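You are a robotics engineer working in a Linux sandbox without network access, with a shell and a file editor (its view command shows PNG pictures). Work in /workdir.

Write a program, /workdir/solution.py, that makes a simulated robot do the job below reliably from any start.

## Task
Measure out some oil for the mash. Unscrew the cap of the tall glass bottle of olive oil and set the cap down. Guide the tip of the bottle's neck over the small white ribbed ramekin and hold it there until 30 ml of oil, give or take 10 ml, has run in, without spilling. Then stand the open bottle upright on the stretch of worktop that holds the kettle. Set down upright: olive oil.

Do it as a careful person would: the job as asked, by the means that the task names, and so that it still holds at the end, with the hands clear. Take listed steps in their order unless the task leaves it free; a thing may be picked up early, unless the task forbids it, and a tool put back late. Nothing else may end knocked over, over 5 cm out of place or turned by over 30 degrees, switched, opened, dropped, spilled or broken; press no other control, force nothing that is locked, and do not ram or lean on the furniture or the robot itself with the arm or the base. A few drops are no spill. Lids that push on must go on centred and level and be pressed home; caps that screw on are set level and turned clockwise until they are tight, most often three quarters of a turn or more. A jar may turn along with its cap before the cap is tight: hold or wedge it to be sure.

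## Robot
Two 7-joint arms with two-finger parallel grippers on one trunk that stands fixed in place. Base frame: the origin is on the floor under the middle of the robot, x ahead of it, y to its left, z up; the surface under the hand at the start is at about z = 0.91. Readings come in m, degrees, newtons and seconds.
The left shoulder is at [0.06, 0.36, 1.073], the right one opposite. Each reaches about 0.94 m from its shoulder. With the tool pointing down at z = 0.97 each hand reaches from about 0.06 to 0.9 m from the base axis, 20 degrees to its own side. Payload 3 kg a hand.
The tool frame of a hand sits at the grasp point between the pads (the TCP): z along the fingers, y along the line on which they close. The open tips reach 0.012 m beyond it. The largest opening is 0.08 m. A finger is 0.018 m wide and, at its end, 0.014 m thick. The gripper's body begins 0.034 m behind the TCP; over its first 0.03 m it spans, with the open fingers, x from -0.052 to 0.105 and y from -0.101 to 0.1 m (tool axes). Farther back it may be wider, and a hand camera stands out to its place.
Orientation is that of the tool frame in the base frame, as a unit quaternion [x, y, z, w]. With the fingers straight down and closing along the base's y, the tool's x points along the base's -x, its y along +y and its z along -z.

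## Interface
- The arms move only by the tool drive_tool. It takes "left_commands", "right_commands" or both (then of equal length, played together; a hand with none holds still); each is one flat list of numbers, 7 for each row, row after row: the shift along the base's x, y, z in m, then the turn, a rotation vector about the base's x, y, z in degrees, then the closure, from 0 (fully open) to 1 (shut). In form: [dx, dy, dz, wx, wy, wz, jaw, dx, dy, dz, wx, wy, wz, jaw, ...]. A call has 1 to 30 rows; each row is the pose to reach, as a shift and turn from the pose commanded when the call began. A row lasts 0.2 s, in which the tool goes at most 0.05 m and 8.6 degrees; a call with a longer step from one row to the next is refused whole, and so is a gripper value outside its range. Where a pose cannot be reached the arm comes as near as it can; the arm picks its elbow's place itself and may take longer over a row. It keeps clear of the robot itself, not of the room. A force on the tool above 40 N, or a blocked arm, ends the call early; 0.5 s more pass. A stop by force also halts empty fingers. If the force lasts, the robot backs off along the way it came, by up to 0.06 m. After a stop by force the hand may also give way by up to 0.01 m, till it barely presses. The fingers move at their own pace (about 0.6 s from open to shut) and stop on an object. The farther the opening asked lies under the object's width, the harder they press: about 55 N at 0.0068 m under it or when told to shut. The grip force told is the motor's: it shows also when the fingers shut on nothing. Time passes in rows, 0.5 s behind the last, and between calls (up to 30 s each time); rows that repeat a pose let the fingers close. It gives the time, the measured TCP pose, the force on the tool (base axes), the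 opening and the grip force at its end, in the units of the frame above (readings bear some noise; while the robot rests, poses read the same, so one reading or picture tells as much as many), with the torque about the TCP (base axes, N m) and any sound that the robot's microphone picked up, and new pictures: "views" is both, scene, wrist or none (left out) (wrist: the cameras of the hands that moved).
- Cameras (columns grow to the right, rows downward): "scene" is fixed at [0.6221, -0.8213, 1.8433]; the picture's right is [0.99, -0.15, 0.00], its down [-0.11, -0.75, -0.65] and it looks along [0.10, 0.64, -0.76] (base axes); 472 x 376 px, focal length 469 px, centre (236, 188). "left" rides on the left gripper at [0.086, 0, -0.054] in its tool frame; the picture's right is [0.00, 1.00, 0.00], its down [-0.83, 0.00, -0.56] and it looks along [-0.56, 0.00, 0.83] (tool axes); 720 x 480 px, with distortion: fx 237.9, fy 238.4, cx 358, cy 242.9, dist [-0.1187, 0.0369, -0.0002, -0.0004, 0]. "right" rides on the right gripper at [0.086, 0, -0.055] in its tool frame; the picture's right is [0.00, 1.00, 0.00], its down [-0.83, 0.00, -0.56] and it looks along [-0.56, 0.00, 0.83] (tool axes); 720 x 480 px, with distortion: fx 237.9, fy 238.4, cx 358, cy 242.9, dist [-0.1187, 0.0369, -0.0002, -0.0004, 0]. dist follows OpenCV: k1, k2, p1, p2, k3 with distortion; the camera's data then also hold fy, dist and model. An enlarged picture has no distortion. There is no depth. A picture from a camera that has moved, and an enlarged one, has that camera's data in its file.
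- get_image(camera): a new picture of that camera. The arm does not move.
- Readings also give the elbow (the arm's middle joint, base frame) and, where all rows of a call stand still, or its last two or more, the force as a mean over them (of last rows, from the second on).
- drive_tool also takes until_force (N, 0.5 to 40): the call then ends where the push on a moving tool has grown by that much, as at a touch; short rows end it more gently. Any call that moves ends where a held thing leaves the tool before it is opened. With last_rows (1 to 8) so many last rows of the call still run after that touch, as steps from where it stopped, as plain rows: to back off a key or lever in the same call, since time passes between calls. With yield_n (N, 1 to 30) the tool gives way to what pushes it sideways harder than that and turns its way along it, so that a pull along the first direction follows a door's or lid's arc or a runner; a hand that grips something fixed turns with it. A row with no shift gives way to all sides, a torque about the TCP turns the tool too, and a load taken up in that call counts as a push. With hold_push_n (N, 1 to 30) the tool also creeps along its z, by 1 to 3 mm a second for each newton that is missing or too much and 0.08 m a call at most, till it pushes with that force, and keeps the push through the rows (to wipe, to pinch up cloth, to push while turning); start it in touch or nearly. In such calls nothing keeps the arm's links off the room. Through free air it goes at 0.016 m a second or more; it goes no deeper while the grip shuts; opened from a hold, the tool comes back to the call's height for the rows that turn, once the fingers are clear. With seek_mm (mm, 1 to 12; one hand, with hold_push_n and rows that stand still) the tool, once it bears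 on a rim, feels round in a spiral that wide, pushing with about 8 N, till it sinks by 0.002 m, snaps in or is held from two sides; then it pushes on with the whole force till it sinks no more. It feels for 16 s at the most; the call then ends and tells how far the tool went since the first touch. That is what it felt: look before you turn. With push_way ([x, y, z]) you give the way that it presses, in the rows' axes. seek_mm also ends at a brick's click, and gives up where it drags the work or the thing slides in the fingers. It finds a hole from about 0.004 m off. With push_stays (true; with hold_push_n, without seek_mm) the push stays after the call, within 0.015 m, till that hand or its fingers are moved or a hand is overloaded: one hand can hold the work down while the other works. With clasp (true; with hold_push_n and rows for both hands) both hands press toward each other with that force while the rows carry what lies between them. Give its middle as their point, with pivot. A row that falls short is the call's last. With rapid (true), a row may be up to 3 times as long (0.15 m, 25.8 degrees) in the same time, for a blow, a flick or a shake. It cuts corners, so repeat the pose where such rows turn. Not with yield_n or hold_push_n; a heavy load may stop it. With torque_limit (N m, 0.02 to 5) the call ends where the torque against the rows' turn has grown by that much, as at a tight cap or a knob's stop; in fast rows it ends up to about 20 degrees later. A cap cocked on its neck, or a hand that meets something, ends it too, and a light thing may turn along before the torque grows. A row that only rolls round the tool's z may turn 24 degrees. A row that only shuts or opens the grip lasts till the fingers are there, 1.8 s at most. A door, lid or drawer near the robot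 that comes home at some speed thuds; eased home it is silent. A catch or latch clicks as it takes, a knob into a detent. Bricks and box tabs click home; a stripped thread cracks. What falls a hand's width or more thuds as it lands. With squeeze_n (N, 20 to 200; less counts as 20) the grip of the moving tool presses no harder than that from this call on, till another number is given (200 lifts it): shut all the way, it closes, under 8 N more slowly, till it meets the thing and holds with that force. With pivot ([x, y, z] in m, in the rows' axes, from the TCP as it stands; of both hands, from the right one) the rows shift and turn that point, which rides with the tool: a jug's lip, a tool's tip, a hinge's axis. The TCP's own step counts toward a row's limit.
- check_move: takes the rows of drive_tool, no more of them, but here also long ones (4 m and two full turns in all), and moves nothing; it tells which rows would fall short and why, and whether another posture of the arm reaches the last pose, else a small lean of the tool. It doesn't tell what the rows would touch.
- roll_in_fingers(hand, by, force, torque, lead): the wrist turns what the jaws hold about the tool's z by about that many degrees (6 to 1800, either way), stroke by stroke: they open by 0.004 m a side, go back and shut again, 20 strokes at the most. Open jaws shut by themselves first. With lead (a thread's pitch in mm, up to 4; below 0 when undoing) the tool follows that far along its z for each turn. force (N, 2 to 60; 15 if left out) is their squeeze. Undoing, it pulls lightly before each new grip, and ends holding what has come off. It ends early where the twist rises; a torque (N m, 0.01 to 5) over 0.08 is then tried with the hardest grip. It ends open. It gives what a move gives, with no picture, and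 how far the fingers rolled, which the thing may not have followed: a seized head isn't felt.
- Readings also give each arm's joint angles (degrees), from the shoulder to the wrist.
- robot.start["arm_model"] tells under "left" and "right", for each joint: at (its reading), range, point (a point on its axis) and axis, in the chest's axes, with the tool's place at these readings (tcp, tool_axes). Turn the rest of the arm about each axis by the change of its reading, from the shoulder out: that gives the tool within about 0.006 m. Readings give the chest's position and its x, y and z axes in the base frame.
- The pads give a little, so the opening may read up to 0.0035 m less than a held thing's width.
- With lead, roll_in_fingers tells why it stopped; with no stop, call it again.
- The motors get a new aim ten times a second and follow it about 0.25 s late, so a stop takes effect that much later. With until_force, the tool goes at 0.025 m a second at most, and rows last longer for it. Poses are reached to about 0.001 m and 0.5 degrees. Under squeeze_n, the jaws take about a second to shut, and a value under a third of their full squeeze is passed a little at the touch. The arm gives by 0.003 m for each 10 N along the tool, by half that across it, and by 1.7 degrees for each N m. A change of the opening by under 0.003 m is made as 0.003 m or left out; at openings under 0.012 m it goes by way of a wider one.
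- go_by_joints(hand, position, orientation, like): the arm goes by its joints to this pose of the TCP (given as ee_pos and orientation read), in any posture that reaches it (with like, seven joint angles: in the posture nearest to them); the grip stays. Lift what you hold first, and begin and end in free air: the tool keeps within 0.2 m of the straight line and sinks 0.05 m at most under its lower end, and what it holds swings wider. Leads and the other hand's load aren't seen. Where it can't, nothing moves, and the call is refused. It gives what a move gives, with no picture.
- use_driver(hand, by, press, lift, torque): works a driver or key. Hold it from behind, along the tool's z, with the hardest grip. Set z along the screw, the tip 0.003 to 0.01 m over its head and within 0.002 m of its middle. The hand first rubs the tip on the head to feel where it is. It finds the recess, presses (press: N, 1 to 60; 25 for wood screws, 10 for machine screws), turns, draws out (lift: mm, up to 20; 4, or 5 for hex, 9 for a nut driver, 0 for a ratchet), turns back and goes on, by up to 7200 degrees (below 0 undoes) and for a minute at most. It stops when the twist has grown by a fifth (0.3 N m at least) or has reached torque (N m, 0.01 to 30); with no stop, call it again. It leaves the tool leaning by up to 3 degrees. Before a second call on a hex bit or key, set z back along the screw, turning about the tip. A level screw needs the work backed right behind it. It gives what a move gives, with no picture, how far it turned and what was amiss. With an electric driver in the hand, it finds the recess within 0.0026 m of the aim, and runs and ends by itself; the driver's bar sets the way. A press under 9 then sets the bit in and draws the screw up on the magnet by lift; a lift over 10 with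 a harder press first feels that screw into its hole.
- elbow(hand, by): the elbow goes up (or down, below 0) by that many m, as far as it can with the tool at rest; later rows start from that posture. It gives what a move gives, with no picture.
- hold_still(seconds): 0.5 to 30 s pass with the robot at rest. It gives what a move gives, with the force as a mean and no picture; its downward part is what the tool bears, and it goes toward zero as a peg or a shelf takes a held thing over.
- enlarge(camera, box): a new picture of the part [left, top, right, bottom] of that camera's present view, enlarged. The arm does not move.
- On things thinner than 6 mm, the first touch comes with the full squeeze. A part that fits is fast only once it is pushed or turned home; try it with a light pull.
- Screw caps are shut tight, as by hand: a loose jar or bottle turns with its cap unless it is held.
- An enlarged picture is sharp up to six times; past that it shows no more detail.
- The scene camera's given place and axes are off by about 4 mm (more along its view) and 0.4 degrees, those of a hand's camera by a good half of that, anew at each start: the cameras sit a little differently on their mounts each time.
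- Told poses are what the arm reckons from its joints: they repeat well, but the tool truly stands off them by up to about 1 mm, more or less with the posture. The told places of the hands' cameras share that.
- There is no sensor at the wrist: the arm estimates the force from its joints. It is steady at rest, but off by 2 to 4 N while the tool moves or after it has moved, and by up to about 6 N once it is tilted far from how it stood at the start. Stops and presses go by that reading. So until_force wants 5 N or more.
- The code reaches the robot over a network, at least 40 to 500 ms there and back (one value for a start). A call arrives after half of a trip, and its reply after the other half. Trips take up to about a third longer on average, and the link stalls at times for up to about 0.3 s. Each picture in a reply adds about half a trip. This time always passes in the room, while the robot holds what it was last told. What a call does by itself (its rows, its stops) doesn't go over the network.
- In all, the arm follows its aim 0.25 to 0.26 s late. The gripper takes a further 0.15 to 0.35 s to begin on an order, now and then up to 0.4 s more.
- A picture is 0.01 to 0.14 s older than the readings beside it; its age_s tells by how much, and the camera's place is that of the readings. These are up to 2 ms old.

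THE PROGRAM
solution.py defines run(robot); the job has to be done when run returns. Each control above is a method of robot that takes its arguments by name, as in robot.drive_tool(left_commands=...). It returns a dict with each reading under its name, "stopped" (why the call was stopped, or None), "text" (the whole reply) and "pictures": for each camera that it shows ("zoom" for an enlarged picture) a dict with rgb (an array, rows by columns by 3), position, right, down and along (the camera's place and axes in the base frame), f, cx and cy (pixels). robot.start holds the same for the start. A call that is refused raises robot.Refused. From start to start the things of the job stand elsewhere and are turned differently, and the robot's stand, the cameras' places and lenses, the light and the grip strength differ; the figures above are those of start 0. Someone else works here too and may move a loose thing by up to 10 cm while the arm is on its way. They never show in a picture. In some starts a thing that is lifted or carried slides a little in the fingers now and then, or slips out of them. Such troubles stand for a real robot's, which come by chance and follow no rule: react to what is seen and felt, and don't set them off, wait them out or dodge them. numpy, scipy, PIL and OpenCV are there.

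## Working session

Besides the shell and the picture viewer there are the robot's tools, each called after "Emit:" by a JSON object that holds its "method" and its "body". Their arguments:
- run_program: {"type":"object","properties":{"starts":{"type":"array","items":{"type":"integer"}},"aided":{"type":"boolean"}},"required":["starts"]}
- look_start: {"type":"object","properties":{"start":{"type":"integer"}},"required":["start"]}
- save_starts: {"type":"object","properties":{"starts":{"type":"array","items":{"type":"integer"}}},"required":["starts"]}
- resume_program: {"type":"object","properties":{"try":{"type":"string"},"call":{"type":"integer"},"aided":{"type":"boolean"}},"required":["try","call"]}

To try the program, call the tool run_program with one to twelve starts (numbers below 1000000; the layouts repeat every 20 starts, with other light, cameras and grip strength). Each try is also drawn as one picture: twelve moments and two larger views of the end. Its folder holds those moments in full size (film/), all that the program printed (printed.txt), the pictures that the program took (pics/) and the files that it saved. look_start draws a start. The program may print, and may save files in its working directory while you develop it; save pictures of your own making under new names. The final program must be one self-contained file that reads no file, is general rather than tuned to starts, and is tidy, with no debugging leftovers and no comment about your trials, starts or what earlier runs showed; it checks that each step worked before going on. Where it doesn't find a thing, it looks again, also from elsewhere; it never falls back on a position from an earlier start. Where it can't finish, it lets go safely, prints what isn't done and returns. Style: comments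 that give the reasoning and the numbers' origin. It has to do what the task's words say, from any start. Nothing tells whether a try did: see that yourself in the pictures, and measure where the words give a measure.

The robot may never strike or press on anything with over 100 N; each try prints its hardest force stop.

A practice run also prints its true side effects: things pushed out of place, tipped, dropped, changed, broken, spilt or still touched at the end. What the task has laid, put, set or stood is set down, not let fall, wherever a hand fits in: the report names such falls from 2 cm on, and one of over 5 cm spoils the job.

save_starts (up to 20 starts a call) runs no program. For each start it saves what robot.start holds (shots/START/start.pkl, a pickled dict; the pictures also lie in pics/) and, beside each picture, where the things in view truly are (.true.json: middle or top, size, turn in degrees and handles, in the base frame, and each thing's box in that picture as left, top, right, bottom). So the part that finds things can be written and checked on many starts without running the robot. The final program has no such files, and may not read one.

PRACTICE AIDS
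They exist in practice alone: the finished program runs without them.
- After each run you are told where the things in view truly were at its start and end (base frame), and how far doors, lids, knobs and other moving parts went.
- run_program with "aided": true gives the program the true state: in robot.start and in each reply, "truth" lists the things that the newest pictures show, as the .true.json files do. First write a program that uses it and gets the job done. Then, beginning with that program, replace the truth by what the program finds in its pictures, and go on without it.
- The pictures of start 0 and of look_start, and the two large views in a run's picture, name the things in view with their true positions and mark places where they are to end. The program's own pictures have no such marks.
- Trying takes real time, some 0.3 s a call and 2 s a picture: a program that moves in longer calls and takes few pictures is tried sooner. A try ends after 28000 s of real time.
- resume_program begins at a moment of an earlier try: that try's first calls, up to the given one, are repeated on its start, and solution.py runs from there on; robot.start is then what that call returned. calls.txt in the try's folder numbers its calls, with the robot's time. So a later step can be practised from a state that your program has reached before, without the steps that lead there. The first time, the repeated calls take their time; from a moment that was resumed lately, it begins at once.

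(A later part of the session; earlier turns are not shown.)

```bash
cd /workdir; cat dev/src/60_rig.py; sed -n 1,300p dev/src/70_job.py
```

```text
# =================================================================================================
# The robot's controls in this program's terms: poses, postures and Views
# =================================================================================================

class Rig:
    def __init__(self, robot):
        self.robot, self.state = robot, dict(robot.start)
        self.closure = dict.fromkeys(OTHER, 0.0)
        self.first_views = {camera: View(picture) for camera, picture in robot.start["pictures"].items()}
        self.greys = {}
        self.first_poses = {hand: self.pose(hand) for hand in OTHER}

    def call(self, control, **arguments):
        reply = getattr(self.robot, control)(**arguments)
        self.state.update(reply)
        if "left the tool" in (reply.get("stopped") or ""):
            raise Changed("the load slipped out of the fingers")
        if "leant on something" in reply["text"]:
            raise Changed("an arm touched something")
        return reply

    def pose(self, hand):
        return (np.array(self.state[hand + "_ee_pos"]),
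                Rotation.from_quat(self.state[hand + "_orientation"]).as_matrix())

    def posture(self, hand):
        return rad(self.state[hand + "_joint angles"])

    def gap(self, hand):
        return self.state[hand + "_finger_gap"]

    def rows(self, hand, poses):
        """Rows counted from the measured pose, so that each call makes up for the arm's sag."""
        position, axes = self.pose(hand)
        return {hand + "_commands": [float(value) for p, r in poses for value in (
            *(p - position), *np.degrees(turn_between(axes, r)), self.closure[hand])]}

    def drive(self, hand, poses, **options):
        """Through the poses, one to a row.  Gives the reason if the robot stopped on the way."""
        for first in range(0, len(poses), 30):
            stopped = self.call("drive_tool", **self.rows(hand, poses[first:first + 30]), **options)["stopped"]
            if stopped:
                return stopped
        return None

    def move(self, hand, corners, step=0.02, turn=rad(6)):
        """On straight lines through free air, at that much for each row of 0.2 s."""
        stopped = self.drive(hand, through(self.pose(hand), corners, step, turn))
        (position, axes), (goal, goal_axes) = self.pose(hand), corners[-1]
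        if stopped or np.linalg.norm(position - goal) > 0.01 or np.linalg.norm(turn_between(axes, goal_axes)) > rad(4):
            raise Changed(f"the {hand} hand fell short: {stopped or 'out of reach'}")

    def shift(self, hand, offset, step=0.02):
        position, axes = self.pose(hand)
        self.move(hand, [(position + offset, axes)], step)

    def touch_down(self, hand, height, step, force):
        """Sink until the push has grown by that force; whether that came above the given height."""
        pose = self.pose(hand)
        return bool(self.drive(hand, straight(pose, (at_height(pose[0], height), pose[1]), step), until_force=force))

    def jaws(self, hand, opening, **options):
        """Drive the fingers to that opening; the rows after the first let them settle."""
        self.closure[hand] = float(np.clip(1 - opening / 0.08, 0, 1))
        self.drive(hand, [self.pose(hand)] * 4, **options)

    def hop(self, hand, arm, q):
        """By the joints to a posture nearby, in two halves if the robot will not do it in one."""
        position, axes = arm.pose(q)
        try:
            stopped = self.call("go_by_joints", hand=hand, position=position.tolist(), like=np.degrees(q).tolist(),
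                                orientation=Rotation.from_matrix(axes).as_quat().tolist())["stopped"]
        except self.robot.Refused as refusal:
            if np.abs(q - self.posture(hand)).max() < rad(10):
                raise Changed(f"the {hand} arm's way was refused: {refusal}") from refusal
            self.hop(hand, arm, (q + self.posture(hand)) / 2)
            return self.hop(hand, arm, q)
        # Joints 1 and 3 can trade many degrees with little effect, so compare where the links are.
        if stopped or np.linalg.norm(arm.balls(q) - arm.balls(self.posture(hand)), axis=1).max() > 0.04:
            raise Changed(f"the {hand} arm left its way: {stopped or 'another posture'}")

    def camera_place(self, camera):
        if camera == "scene":
            return self.first_views[camera].origin
        position, axes = self.pose(camera)
        return position + axes @ CAMERA_PLACE

    def pixels(self, camera, points):
        """Where the points would show in a picture taken now."""
        if camera != "scene":
            (position, axes), (first_position, first_axes) = self.pose(camera), self.first_poses[camera]
            points = (points - position) @ axes @ first_axes.T + first_position
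        return self.first_views[camera].project(points)

    def frames(self, camera, points):
        if camera != "scene":
            return in_frame(points, *self.pose(camera), slack=0.15)
        pixels = self.pixels(camera, points)
        return ((pixels > 0) & (pixels < self.first_views[camera].size)).all()

    def box(self, camera, points):
        size, pixels = self.first_views[camera].size, self.pixels(camera, points)
        low = np.clip(pixels.min(0), 0, size - 41)
        return np.concatenate([low, np.clip(pixels.max(0), low + 40, size - 1)]).astype(int).tolist()

    def look(self, camera, box=None):
        if box is None:
            return View(self.call("get_image", camera=camera)["pictures"][camera], self.greys.get(camera))
        return View(self.call("enlarge", camera=camera, box=box)["pictures"]["zoom"], self.greys.get(camera))

    def zoom(self, camera, points):
        return self.look(camera, self.box(camera, points))


# =================================================================================================
# The job
# =================================================================================================

EMPTY = 0.015                   # fingers that read less than this hold nothing
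FIRST_TILT, LAST_TILT = 80.0, 112.0     # degrees: the shoulder holds the oil back at first, and nothing at last


def region(low, high, height):
    """Points that span a rectangle of the worktop and the air above it up to that height."""
    return np.array([at_height([x, y], z) for x in np.linspace(low[0], high[0], 3)
                     for y in np.linspace(low[1], high[1], 3) for z in (0, height)])


class Gauge:
    """A resting hand's camera on the ramekin."""

    def __init__(self, rig, eye, xy):
        self.rig, self.eye = rig, eye
        self.box = rig.box(eye, region(xy - 0.06, xy + 0.06, RAMEKIN_HEIGHT))
        view = rig.look(eye, self.box)
        ring, score = find_ramekin(view, xy - 0.016, xy + 0.016)
        # The ring is found to 5 mm only, which is more than the rim's fit can bridge from one start.
        starts = at_height(ring + grid([-0.004] * 2, [0.004] * 2, 0.004), RAMEKIN_HEIGHT - RIM_BEAD)
        self.rim, share = max((fit_rim(view, start) for start in starts), key=lambda fit: fit[1])
        sight = self.rim - view.origin
        self.place = (view.origin + sight * (starts[0] - view.origin)[2] / sight[2])[:2]
        print(f"DEV gauge {self.rim} {score:.2f} {share:.2f} {self.place}")
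        if score < 0.42 or share < 0.5:
            raise Changed("the ramekin is no longer where it stood")

    def look(self, screen):
        """A new picture, which must show the ramekin in its place unless the hull `screen` hides it."""
        view = self.rig.look(self.eye, self.box)
        if len(unscreened(view, self.rim + circle(RAMEKIN_RADIUS, 0, 30), screen)) > 20:
            # The ring tells a large move and the rim's fit a small one.
            ring, score = find_ramekin(view, self.place - 0.014, self.place + 0.014)
            shift = np.linalg.norm(np.cross(fit_rim(view, self.rim)[0] - self.rim, unit(self.rim - view.origin)))
            if score < 0.33 or np.linalg.norm(ring - self.place) > 0.01 or shift > 0.002:
                print(f"DEV gauge look {ring - self.place} {score:.2f} {shift:.4f}")
                raise Changed("the ramekin has been moved")
        return view

    def read(self, screen, before):
        """The millilitres in the ramekin.  Oil does not vanish, but its colour may fade out of sight."""
        oil = read_oil(self.look(screen), self.rim, screen)
        if oil is None:
            raise Changed("the hand hides the oil")
        return oil if oil > before / 2 else before


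class Job:
    def __init__(self, robot):
        self.rig, self.planner = Rig(robot), Planner(robot.start)
        self.world = self.home = None
        self.holder = self.hold = None      # the hand that has the bottle, and its Hold
        self.camera_bias = None             # how far off that hand's camera sees the bottle's shoulder
        self.cap_hand = None
        self.oil, self.regrips = 0.0, 0
        self.next_tilt = FIRST_TILT         # where metering starts, or goes on after a pause
        self.unscrewed = self.poured = self.stood = False

    def open_steps(self):
        steps = {"unscrewing the cap": self.unscrewed, "setting the cap down": self.unscrewed and not self.cap_hand,
                 f"measuring the oil ({self.oil:.0f} ml so far)": self.poured, "standing the bottle": self.stood}
        return [step for step, done in steps.items() if not done]

    def do(self):
        self.survey()
        for _ in range(25):
            try:
                self.carry_on()
                return
            except Changed as change:
                print(f"Planning anew: {change}.")
                self.take_stock()
        raise Failed("the scene kept changing")

    def carry_on(self):
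        """Do the steps that are still open."""
        if self.holder:
            self.right_bottle()
            if self.hold is NECK or self.wants_new_grip():
                self.regrips += 1
                self.stand_bottle()
        if not self.holder and not self.stood:
            self.take_bottle()
        if not self.unscrewed:
            self.unscrew()
        if self.cap_hand:
            self.set_cap_down()
        if not self.poured:
            self.pour()
        if self.holder:
            self.stand_bottle()

    def take_stock(self):
        """After a surprise: see what the hands still hold and where the loose things are."""
        if self.holder and self.rig.gap(self.holder) < EMPTY:
            hand, pose = self.holder, self.rig.pose(self.holder)
            self.world = replace(self.world, bottle=self.hold.foot(*pose)[:2])
            self.holder = self.hold = None
            # The bottle stands beside the shut fingers, which would knock it over if they opened here.
            self.rig.move(hand, [backed_off(pose)], 0.01)
            self.rig.jaws(hand, 0.08)
        if self.cap_hand and self.rig.gap(self.cap_hand) < EMPTY:
            print("The cap slipped out of the fingers.")
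            self.rig.jaws(self.cap_hand, 0.08)
            self.cap_hand = None
        if not self.holder:
            self.locate_bottle(self.world.bottle - DRIFT, self.world.bottle + DRIFT)
            self.stood = self.poured and self.world.inside_stretch(self.world.bottle) > 0.04
        self.locate_ramekin(self.world.ramekin - DRIFT, self.world.ramekin + DRIFT)

    def clear_away(self):
        """Set down whatever the hands still hold and draw them back, as far as that can be done."""
        def bottle():
            if self.holder:
                self.right_bottle()
                self.stand_bottle()

        def cap():
            if self.cap_hand:
                self.set_cap_down()

        for step in (cap, bottle, bottle, cap, lambda: self.park("left"), lambda: self.park("right")):
            try:
                step()
            except (Failed, Changed, self.rig.robot.Refused) as reason:
                print(f"While clearing away: {reason}.")

    # ---- Moving ----

    def postures(self):
        return {hand: self.rig.posture(hand) for hand in OTHER}

    def load(self, hand):
        return self.hold.balls if hand == self.holder else HELD_CAP if hand == self.cap_hand else None

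    def hull(self, hand):
        return self.planner.hull(hand, self.rig.posture(hand), self.load(hand))

    def travel(self, hand, goal, check=None):
        """Take a hand to a posture through free air; whether there was a way."""
        q = self.rig.posture(hand)
        way = self.planner.route(hand, q, goal, self.world, self.load(hand), self.hull(OTHER[hand]))
        for start, end in zip([q] + (way or []), way or []):
            # In hops of 45 degrees at most the arm has no other way to choose than the planned one.
            for hop in np.linspace(start, end, 2 + int(np.abs(end - start).max() / rad(45)))[1:]:
                self.rig.hop(hand, self.planner.arms[hand], hop)
                if check:
                    check()
        return way is not None

    def park(self, hand):
        arm = self.planner.arms[hand]
        if self.world and np.abs(arm.balls(self.rig.posture(hand)) - arm.balls(self.home[hand])).max() > 0.04:
            self.travel(hand, self.home[hand])

    # ---- Finding things ----

    def survey(self):
        # Side by side and half a metre up, under the wall cupboard, each camera has the whole worktop.
        axes, rows = tool_axes(0.0, rad(78), np.pi), {}
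        for hand, y in (("left", 0.12), ("right", -0.28)):
            position, start_axes = self.rig.pose(hand)
            goal, turn = np.array([0.45, y, 1.45]) - axes @ CAMERA_PLACE, turn_between(start_axes, axes)
            rows.update(self.rig.rows(hand, [(position + (goal - position) * k,
                                              Rotation.from_rotvec(turn * k).as_matrix() @ start_axes)
                                             for k in np.linspace(0.1, 1, 10)]))
        self.rig.call("drive_tool", **rows)
        self.home = self.postures()
        ahead = np.concatenate([region([0.44, -0.52], [1.1, 0.26], 0), [[0.9, -0.1, 1.2]]])
        views = [self.rig.zoom(hand, ahead) for hand in ("right", "left")]
        for view in views + [self.rig.first_views["scene"]]:
            corner, score = find_corner(view)
            if score > 0.18:
                break
        else:
            raise Failed("the worktop's edges were not found")
        low, high = corner + 0.02, corner + STRETCH
        for camera, view in zip(("right", "left", "scene"), views + [self.rig.first_views["scene"]]):
            self.rig.greys[camera] = np.nanmedian(view.sample(view.log, at_height(grid(low, high, 0.01), 0)), 0)
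        kettle, score = find_kettle(views, low + [0.2, 0], high - 0.07)
        if score < 0.4:
            raise Failed("the kettle was not found")
        self.world = World(corner, kettle, unsure=((low + high) / 2, 0.3))
        high = high - [0.2, 0]      # behind that stand only the kettle and the washing-up things
        self.locate_bottle(low - 0.02, high)
        self.locate_ramekin(low, high)
        tumbler, score = find_tumbler(views, low, high)
        self.world = replace(self.world, tumbler=tumbler if score > 0.2 else None)

    def sees(self, camera, points):
        screen = [np.concatenate(parts) for parts in zip(*(self.hull(hand) for hand in OTHER if hand != camera))]
        return (camera != self.holder and self.rig.frames(camera, points)
                and in_sight(points, self.rig.camera_place(camera)[None], self.world, screen)[0])

    def cameras_on(self, points):
        """Cameras to look for a thing with: first as they stand, then lower down and from all sides."""
        yield from (camera for camera in ("right", "left", "scene")
                    if camera != self.holder and self.rig.frames(camera, points.mean(0)[None]))
        for hand, side in zip(("right", "left") * 3, (25, -25, 70, -70, 45, -45)):
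            if hand != self.holder:
                other = self.hull(OTHER[hand])
                middle = at_height(self.world.unsure[0], 0.1) if self.world.unsure else points.mean(0)
                q = self.planner.viewpoint(hand, middle + circle(0.06, 0, 4), self.world, other, other,
                                           self.rig.posture(hand), (0.3, 0.55), rad([25, 48]),
                                           rad([side - 20, side + 20]))
                if q is not None and self.travel(hand, q):
                    yield hand

    def locate_bottle(self, low, high):
        self.world = replace(self.world, bottle=None, unsure=((low + high) / 2, (high - low).max() / 2))
        places = grid(low, high, 0.004)
        # The kettle's window can pass for a label.
        places = places[np.linalg.norm(places - self.world.kettle, axis=1) > KETTLE_RADIUS + 0.015]
        for camera in self.cameras_on(region(low, high, CAP_TOP)):
            view = self.rig.zoom(camera, region(low - 0.03, high + 0.03, CAP_TOP))
            xy, score = (None, 0) if self.unscrewed else find_cap(view, low, high, CAP_TOP)
            if score > 0.3:
                self.world = replace(self.world, unsure=(xy, 0.06))
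            else:
                xy = find_bottle(view, places)[0]
            view = self.rig.zoom(camera, region(xy - 0.05, xy + 0.05, CAP_TOP))
            xy, yaw, score = find_bottle(view, grid(xy - 0.015, xy + 0.015, 0.003))
            print(f"DEV bottle {camera} {xy} {np.degrees(yaw):.0f} {score:.2f}")
            if score > 0.4:
                self.world = replace(self.world, bottle=xy, yaw=yaw, unsure=None)
                return
        raise Failed("the bottle was not found standing on the worktop")

    def locate_ramekin(self, low, high):
        for camera in self.cameras_on(region(low, high, RAMEKIN_HEIGHT)):
            view = self.rig.zoom(camera, region(low - 0.05, high + 0.05, RAMEKIN_HEIGHT))
            xy = find_ramekin(view, low, high)[0]
            view = self.rig.zoom(camera, region(xy - 0.06, xy + 0.06, RAMEKIN_HEIGHT))
            xy, score = find_ramekin(view, xy - 0.01, xy + 0.01)
            print(f"DEV ramekin {camera} {xy} {score:.2f}")
            if score > 0.46:
                self.world = replace(self.world, ramekin=xy)
                return
        if not self.holder:
            raise Failed("the ramekin was not found")
        self.right_bottle()         # the bottle and its arm may be hiding it
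        self.stand_bottle()
        for hand in OTHER:
            self.park(hand)
        self.locate_ramekin(low, high)

    def glance_at_cap(self, camera):
        """Where that camera sees the cap of the standing bottle, or None."""
        xy = self.world.bottle
        view = self.rig.zoom(camera, region(xy - 0.05, xy + 0.05, 0.06) + UP * (CAP_TOP - 0.04))
        seen, score = find_cap(view, xy - 0.028, xy + 0.028, CAP_TOP)
        print(f"DEV confirm {camera} {seen - xy} {score:.2f}")
        return seen if score > 0.3 else None

    def guard(self, moving):
        """A check that the bottle is still in its place: it may be moved while an arm is on its way."""
        top = at_height(self.world.bottle, CAP_TOP) + circle(CAP_RADIUS, 0, 4)
        # A camera's mounting error is up to 20 mm here, so each is compared with its own first look.
        first = {camera: self.glance_at_cap(camera) for camera in ("scene", OTHER[moving])
                 if not self.unscrewed and self.sees(camera, top)}

        def check():
            for camera, before in first.items():
                if before is not None and self.sees(camera, top):
                    seen = self.glance_at_cap(camera)
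                    if seen is None or np.linalg.norm(seen - before) > 0.008:
                        raise Changed("the bottle is no longer where it stood")
                    return
        return check

    # ---- Handling the bottle ----

    def take_bottle(self):
        """Grip the bottle's body, or move it by the neck if the job cannot be done where it stands."""
        planner, situation = self.planner, (self.world, self.postures(), not self.unscrewed)
        for least in (ENOUGH_ROOM, 0.007):
            move = (planner.find(planner.grip_for_job, *situation, least=least)
                    or planner.find(planner.move_by_neck, *situation, least=least))
            if move:
                break
        else:
            raise Failed("there is no room to take hold of the bottle")
        if move.place is None:
            self.grip(move, BODY)
        else:
            self.grip(move, NECK)
            self.carry(NECK.pose(move.place, move.azimuth), move.detour)
            self.put_down()
            self.park(move.hand)
            raise Changed("the bottle now stands where there is room to work")

    def grip(self, move, hold):
        hand, arm = move.hand, self.planner.arms[move.hand]
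        pose = arm.pose(move.grip)
```

```bash
cd /workdir; sed -n 300,620p dev/src/70_job.py
```

```text
        pose = arm.pose(move.grip)
        self.park(OTHER[hand])
        self.rig.jaws(hand, 0.08, squeeze_n=200)
        check_bottle = self.guard(hand)
        ready = arm.follow(move.grip, straight(pose, backed_off(pose)))[0][-1]
        if not self.travel(hand, ready, check_bottle):
            raise Changed("there is no way to the bottle")
        # The jaws have 9 mm to spare on each side, so the hand's own camera has the last word on that.
        pose = hold.pose(self.bottle_ahead(hand, hold), np.arctan2(pose[1][1, 2], pose[1][0, 2]))
        self.rig.move(hand, [backed_off(pose), backed_off(pose, BACK_OFF / 2)], 0.012)
        check_bottle()
        self.rig.move(hand, [pose], 0.008)
        self.rig.jaws(hand, 0.0)
        # The pads give up to 3.5 mm; a grip askew on the corners would read wider.
        if not -0.005 < self.rig.gap(hand) - hold.width < 0.004:
            self.rig.jaws(hand, 0.08)
            self.rig.move(hand, [backed_off(pose)], 0.01)
            raise Changed("the fingers did not close on the glass as they should")
        self.holder, self.hold, self.stood = hand, hold, False
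        # While the bottle is held, its yaw counts from the hand's.
        self.world = replace(self.world, bottle=None, yaw=self.world.yaw - self.azimuth())
        if hold is BODY:
            # The bottle still stands, so the shoulder's place is known and the rest is the camera's error.
            seen, score = find_shoulder(self.rig.look(hand), self.rig.pose(hand), hold.point(SHOULDER)[::2])
            self.camera_bias = np.clip(seen - hold.point(SHOULDER)[::2], -0.008, 0.008) * (score > 0.2)
            print(f"DEV bias {seen - hold.point(SHOULDER)[::2]} {score:.2f}")

    def bottle_ahead(self, hand, hold):
        """The place of the bottle that should stand before the open fingers, by this hand's camera."""
        view, known, ahead = self.rig.look(hand), self.world.bottle, self.rig.pose(hand)[1][:2, 2]
        if hold is NECK and not self.unscrewed:     # from that high the glass's outline is faint
            (xy, score), least = find_cap(view, known - 0.022, known + 0.022, CAP_TOP), 0.35
        else:
            (xy, score), least = centre_bottle(view, known, self.world.yaw), 0.15
        print(f"DEV centre {xy} {xy - known} {score:.2f}")
        if score < least or np.linalg.norm(xy - known) > 0.022:
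            raise Changed("the bottle does not stand in front of the hand")
        # The distance it judges no better than it was known before: take the mean.
        return xy - ahead * (ahead @ (xy - known)) / 2

    def azimuth(self):
        ahead = self.rig.pose(self.holder)[1][:, 2]
        return np.arctan2(ahead[1], ahead[0])

    def has_slid(self):
        """Look how the bottle sits in the fingers, and take that over if it is clearly not as before."""
        if self.rig.gap(self.holder) < EMPTY:
            raise Changed("the bottle slipped out of the fingers")
        if self.hold is NECK:       # the bead under the cap rests on the fingers
            return False
        seen, score = find_shoulder(self.rig.look(self.holder), self.rig.pose(self.holder),
                                    self.hold.point(SHOULDER)[::2] + self.camera_bias)
        above, ahead = seen - self.camera_bias
        # A shift along the fingers comes mostly of a turn about the pads, and in part of a creep.
        pitch = np.arctan2(0.75 * (BODY.short - ahead), above)
        hold = Hold(SHOULDER - above, ahead + above * np.tan(pitch), pitch, BODY.width)
        print(f"DEV hold {hold.height:.4f} {hold.short:.4f} {np.degrees(hold.pitch):.1f} {score:.2f}")
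        # That tells the mouth's place to 4 mm; the ramekin leaves 25 mm to spare on all sides.
        if score < 0.2 or np.linalg.norm(hold.point(BOTTLE_HEIGHT) - self.hold.point(BOTTLE_HEIGHT)) < 0.01:
            return False
        self.hold = hold
        return True

    def wants_new_grip(self):
        """A bottle that has slid 25 mm or is working out of the finger tips might not bear another slide."""
        askew = self.hold.height > BODY.height + 0.025 or abs(self.hold.pitch) > rad(7)
        return askew and not self.poured and self.regrips < 4

    def carry(self, goal, detour, gauge=None):
        """Lift the bottle and take it to above the goal, in short legs so that a slide is soon noticed."""
        hand, (lift, bend) = self.holder, detour
        start = self.rig.pose(hand)
        for pose in through(start, carry_corners(start, goal, self.hold.height + lift, bend), 0.05, rad(20)):
            self.rig.move(hand, [pose], 0.012, rad(4))
            if self.has_slid():
                raise Changed("the bottle slid in the fingers")
            if gauge:
                gauge.look(self.hull(hand))

    def put_down(self):
        """Set the bottle upright where it is, lower it until it stands, let go and draw back."""
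        self.has_slid()
        hand, hold = self.holder, self.hold
        foot = hold.foot(*self.rig.pose(hand))
        position, axes = hold.pose(foot, self.azimuth())
        self.rig.move(hand, [(position + UP * np.clip(foot[2] - TOP, 0.006, 0.02), axes)], 0.006, rad(2))
        # 8 N is well above the force reading's wander; at 1.5 mm a row the late stop adds little.
        if not self.rig.touch_down(hand, hold.height - 0.015, 0.0015, 8):
            raise Failed("the bottle found no ground")
        pose = self.rig.pose(hand)
        self.world = replace(self.world, bottle=hold.foot(*pose)[:2], yaw=self.world.yaw + self.azimuth())
        self.holder = self.hold = None
        self.rig.jaws(hand, hold.width + 0.006)     # a bottle that leans a little settles between the pads
        self.rig.jaws(hand, 0.08)
        self.rig.move(hand, [backed_off(pose)], 0.01)
        self.world, self.stood = replace(self.world, bottle=self.bottle_ahead(hand, hold)), self.poured

    def stand_bottle(self):
        """Stand the bottle at the nearest roomy place on the kettle's worktop."""
        hand = self.holder
        move = self.planner.find(self.planner.stand, hand, self.rig.posture(hand), self.hold, self.world, least=0)
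        if move is None:
            raise Failed("there is no room to stand the bottle")
        self.park(OTHER[hand])
        if move.detour:
            self.carry(self.hold.pose(move.place, move.azimuth), move.detour)
        self.put_down()

    # ---- The cap ----

    def unscrew(self):
        hand, arm = OTHER[self.holder], self.planner.arms[OTHER[self.holder]]
        xy = self.hold.foot(*self.rig.pose(self.holder))[:2]
        holding = self.planner.hull(self.holder, self.rig.posture(self.holder))
        q = self.planner.find(self.planner.unscrewing, hand, xy, self.world, holding, self.rig.posture(hand))
        if q is None:
            self.stand_bottle()
            raise Changed("the other hand has no room at the cap")
        low = arm.pose(q)
        q = arm.follow(q, straight(low, backed_off(low, 0.045)))[0][-1]
        # Undoing turns the hand anticlockwise from above.  It first stands at the end of a stroke.
        quarter = np.eye(7)[6] * np.pi / 2 * np.sign(arm.chain(q)[3][6, 2])
        if not self.travel(hand, q + quarter):
            raise Changed("there is no way to the cap")
        # Two looks half a turn apart: the camera's mounting error cancels in their mean.
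        seen = [self.look_at_cap(hand, xy, CAP_TOP)]
        position, axes = self.rig.pose(hand)
        self.rig.move(hand, [(position, Rotation.from_rotvec(-UP * turn).as_matrix() @ axes)
                             for turn in (np.pi / 2, np.pi)], turn=rad(8))
        seen.append(self.look_at_cap(hand, xy, CAP_TOP))
        print(f"DEV cap {seen[0]} {seen[1]} {xy}")
        if seen[0] is None or seen[1] is None:
            self.stand_bottle()
            raise Changed("the cap is not where the held bottle should have it")
        xy, axes = np.mean(seen, 0), self.rig.pose(hand)[1]
        self.rig.jaws(hand, 0.048)
        self.rig.move(hand, [(at_height(xy, CAP_GRIP_HEIGHT + height), axes) for height in (0.03, 0)], 0.008)
        # 20 N turns the cap; under a harder grip its knurls stay hooked on a pad.  The pitch is 3 mm.
        for _ in range(3):
            stopped = self.rig.call("roll_in_fingers", hand=hand, by=-540, force=20, lead=-3)["stopped"] or ""
            if "come off" in stopped:
                break
        else:
            self.rig.shift(hand, UP * 0.045)
            raise Failed("the cap would not come off")
        self.unscrewed, self.cap_hand, self.rig.closure[hand] = True, hand, 1.0
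        self.rig.jaws(hand, 0.0, squeeze_n=20)
        self.rig.shift(hand, UP * 0.05, 0.008)

    def look_at_cap(self, hand, xy, top):
        """Where this hand's camera sees the cap near that place, or None."""
        view = self.rig.zoom(hand, at_height(xy, top - 0.01) + np.concatenate([circle(0.04, z, 6) for z in (-0.015, 0.015)]))
        seen, score = find_cap(view, xy - 0.02, xy + 0.02, top)
        print(f"DEV look_at_cap {seen} {score:.2f} {refine_cap(view, seen, top)}")
        return refine_cap(view, seen, top)[0] if score > 0.2 else None

    def set_cap_down(self):
        hand, holder, planner = self.cap_hand, OTHER[self.cap_hand], self.planner
        sweeps = [self.hull(holder)]
        pour = self.holder and planner.find(planner.pour, holder, self.rig.posture(holder), self.hold, self.world)
        if pour:
            sweeps.insert(0, planner.hull(holder, pour.trail, self.hold.balls))
        for sweep in sweeps:
            q = planner.find(planner.cap_place, hand, self.world, sweeps[-1], sweep, self.rig.posture(hand))
            if q is not None and self.travel(hand, q):
                break
        else:
            raise Changed("there is no way to a place for the cap")
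        position, axes = planner.arms[hand].pose(q)
        xy = position[:2]
        self.rig.move(hand, [(at_height(xy, 0.026), axes)], 0.012)
        if not self.rig.touch_down(hand, 0.004, 0.001, 5):
            raise Failed("the cap found no ground")
        self.cap_hand, self.world = None, replace(self.world, cap=xy)
        for _ in range(3):
            self.rig.jaws(hand, 0.05)
            low = self.rig.pose(hand)
            self.rig.shift(hand, UP * 0.008, 0.002)
            self.rig.jaws(hand, 0.08)
            if self.look_at_cap(hand, xy, 0.02) is not None:
                break
            # It clings to a pad: bring it back down and rub it off on the worktop.
            self.rig.jaws(hand, 0.05)
            self.rig.move(hand, [low], 0.002)
        self.rig.shift(hand, UP * 0.05, 0.01)

    # ---- Pouring ----

    def pour(self):
        hand, eye, planner = self.holder, OTHER[self.holder], self.planner
        plan = planner.find(planner.pour, hand, self.rig.posture(hand), self.hold, self.world)
        post = plan and planner.find(planner.watching, hand, plan, self.world, self.rig.posture(eye))
        if post is None or not self.travel(eye, post):
            self.stand_bottle()
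            raise Changed("the oil cannot be poured and watched from this grip")
        gauge = Gauge(self.rig, eye, self.world.ramekin)
        self.world = replace(self.world, ramekin=gauge.place)

        def tilted(degrees):
            return pour_pose(gauge.place, self.hold, plan.azimuth, plan.side * rad(degrees))

        def keep_mouth_over(degrees):
            """Make up for a slide of the bottle, if the rest of the pour still has room then."""
            while self.has_slid():
                way = through(self.rig.pose(hand), [tilted(degrees), tilted(100)])
                if planner.play(hand, self.rig.posture(hand), way, self.world, self.hold.balls, self.hull(eye))[1] < 0:
                    raise Changed("the bottle slid in the fingers")
                self.rig.move(hand, [tilted(degrees)], 0.012)

        def tilt_to(degrees):
            way = [tilted(between) for between in np.arange(self.tilt() + 10, degrees, 10)] + [tilted(degrees)]
            self.rig.move(hand, way, 0.012, rad(4))
            gauge.look(self.hull(hand))
            keep_mouth_over(degrees)

        self.carry(tilted(1e-6), plan.detour, gauge)
        tilt_to(self.next_tilt - 12)
        self.oil = gauge.read(self.hull(hand), self.oil)
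        for _ in range(4):
            if self.oil > DOSE - 5:     # topping up adds 5 to 10 ml at the least
                break
            tilt_to(self.next_tilt)
            try:
                self.meter(gauge, tilted, keep_mouth_over)
            finally:
                if self.rig.gap(hand) > EMPTY:
                    self.rig.drive(hand, through(self.rig.pose(hand), [tilted(self.tilt() - 14)], 0.02, rad(7)))
            self.rig.call("hold_still", seconds=2.0)    # for the last drops, and for the oil to settle
            self.oil = gauge.read(self.hull(hand), self.oil)
            print(f"DEV oil {self.oil:.1f}")
        self.poured = abs(self.oil - DOSE) < 10
        if not self.poured:
            raise Failed(f"there are {self.oil:.0f} ml in the ramekin")
        self.right_bottle()

    def meter(self, gauge, tilted, keep_mouth_over):
        """Tilt on in small steps until oil runs, and hold until it is time to stop.

        The thick oil comes 2 to 3 s after the tilt allows it.  Each degree then lets out about 22 ml,
        at first 4 ml a second and ever more slowly.
        """
        hand, tilt, readings, stepped = self.holder, self.next_tilt, [], self.rig.state["time"]
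        while tilt < LAST_TILT:
            now, oil = self.rig.state["time"], gauge.read(self.hull(hand), self.oil)
            rate = lead = 0.0
            if readings:
                then, before = next((entry for entry in readings[::-1] if now - entry[0] > 2.0), readings[0])
                rate = max(oil - before, 0) / (now - then)
                # A round takes 0.6 s and 2.5 trips over the link, and oil runs on for about one trip.
                # With half a round on top, stopping now and after the next look miss by the same.
                period = min(now - readings[-1][0], 2.2)
                lead = (period - 0.6) / 2.5 + period / 2
            readings.append((now, oil))
            self.oil, self.next_tilt = oil, max(tilt - 1, FIRST_TILT)
            print(f"DEV t {now:.1f} tilt {tilt:.1f} {self.tilt():.2f} oil {oil:.1f} rate {rate:.1f} lead {lead:.1f}")
            if oil + rate * lead >= DOSE:
                break
            # With the bottle under half full, nothing runs before 89 degrees.
            if rate < 0.5 and (now - stepped > 3 or tilt < 89):
                if oil > DOSE - 5:      # it has all but stopped close enough: a step would bring 10 ml more
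                    break
                step = np.interp(tilt, [83, 89], [1.5, 0.6])
                (p0, r0), (p1, r1) = tilted(tilt), tilted(tilt + step)
                row = [*(p1 - p0).tolist(), *np.degrees(turn_between(r0, r1)).tolist(), 1.0]
                self.rig.call("drive_tool", **{hand + "_commands": row * 3})
                tilt, stepped = tilt + step, self.rig.state["time"]
                if oil < 1:
                    keep_mouth_over(tilt)
            else:
                self.rig.call("hold_still", seconds=0.5)

    def tilt(self):
        """How many degrees the hand that holds the bottle is rolled."""
        axes = self.rig.pose(self.holder)[1]
        return abs(np.degrees(np.arctan2(axes[2, 1], axes[2, 0])))

    def right_bottle(self):
        """Roll a tilted bottle upright, at first with its mouth staying where it is."""
        if self.tilt() < 5:
            return
        hand, azimuth = self.holder, self.azimuth()
        position, axes = self.rig.pose(hand)
        roll = rad(self.tilt()) * np.sign(-axes[2, 1])
        spot = position[:2] + stream_offset(self.hold, azimuth, roll)
        best = -np.inf
        for lift in (0, 0.03, 0.07):    # higher, if something has been moved to where the foot comes down
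            poses = [pour_pose(spot, self.hold, azimuth, roll * share) for share in np.linspace(0.92, 1e-6, 12)]
            poses = [(p + UP * lift, r) for p, r in poses]
            room = self.planner.play(hand, self.rig.posture(hand), through((position, axes), poses),
                                     self.world, self.hold.balls)[1]
            if min(room, 0) > best + 0.003:
                way, best = poses, min(room, 0)
        self.rig.move(hand, way, 0.015, rad(8))
        self.has_slid()


def run(robot):
    job = Job(robot)
    try:
        job.do()
    except (Failed, Changed, robot.Refused) as reason:
        print(f"Giving up: {reason}.")
    job.clear_away()
    if job.open_steps():
        print(f"Not done: {'; '.join(job.open_steps())}.")
    else:
        print(f"Done: {job.oil:.0f} ml of oil are in the ramekin, and the open bottle stands on the worktop.")
```

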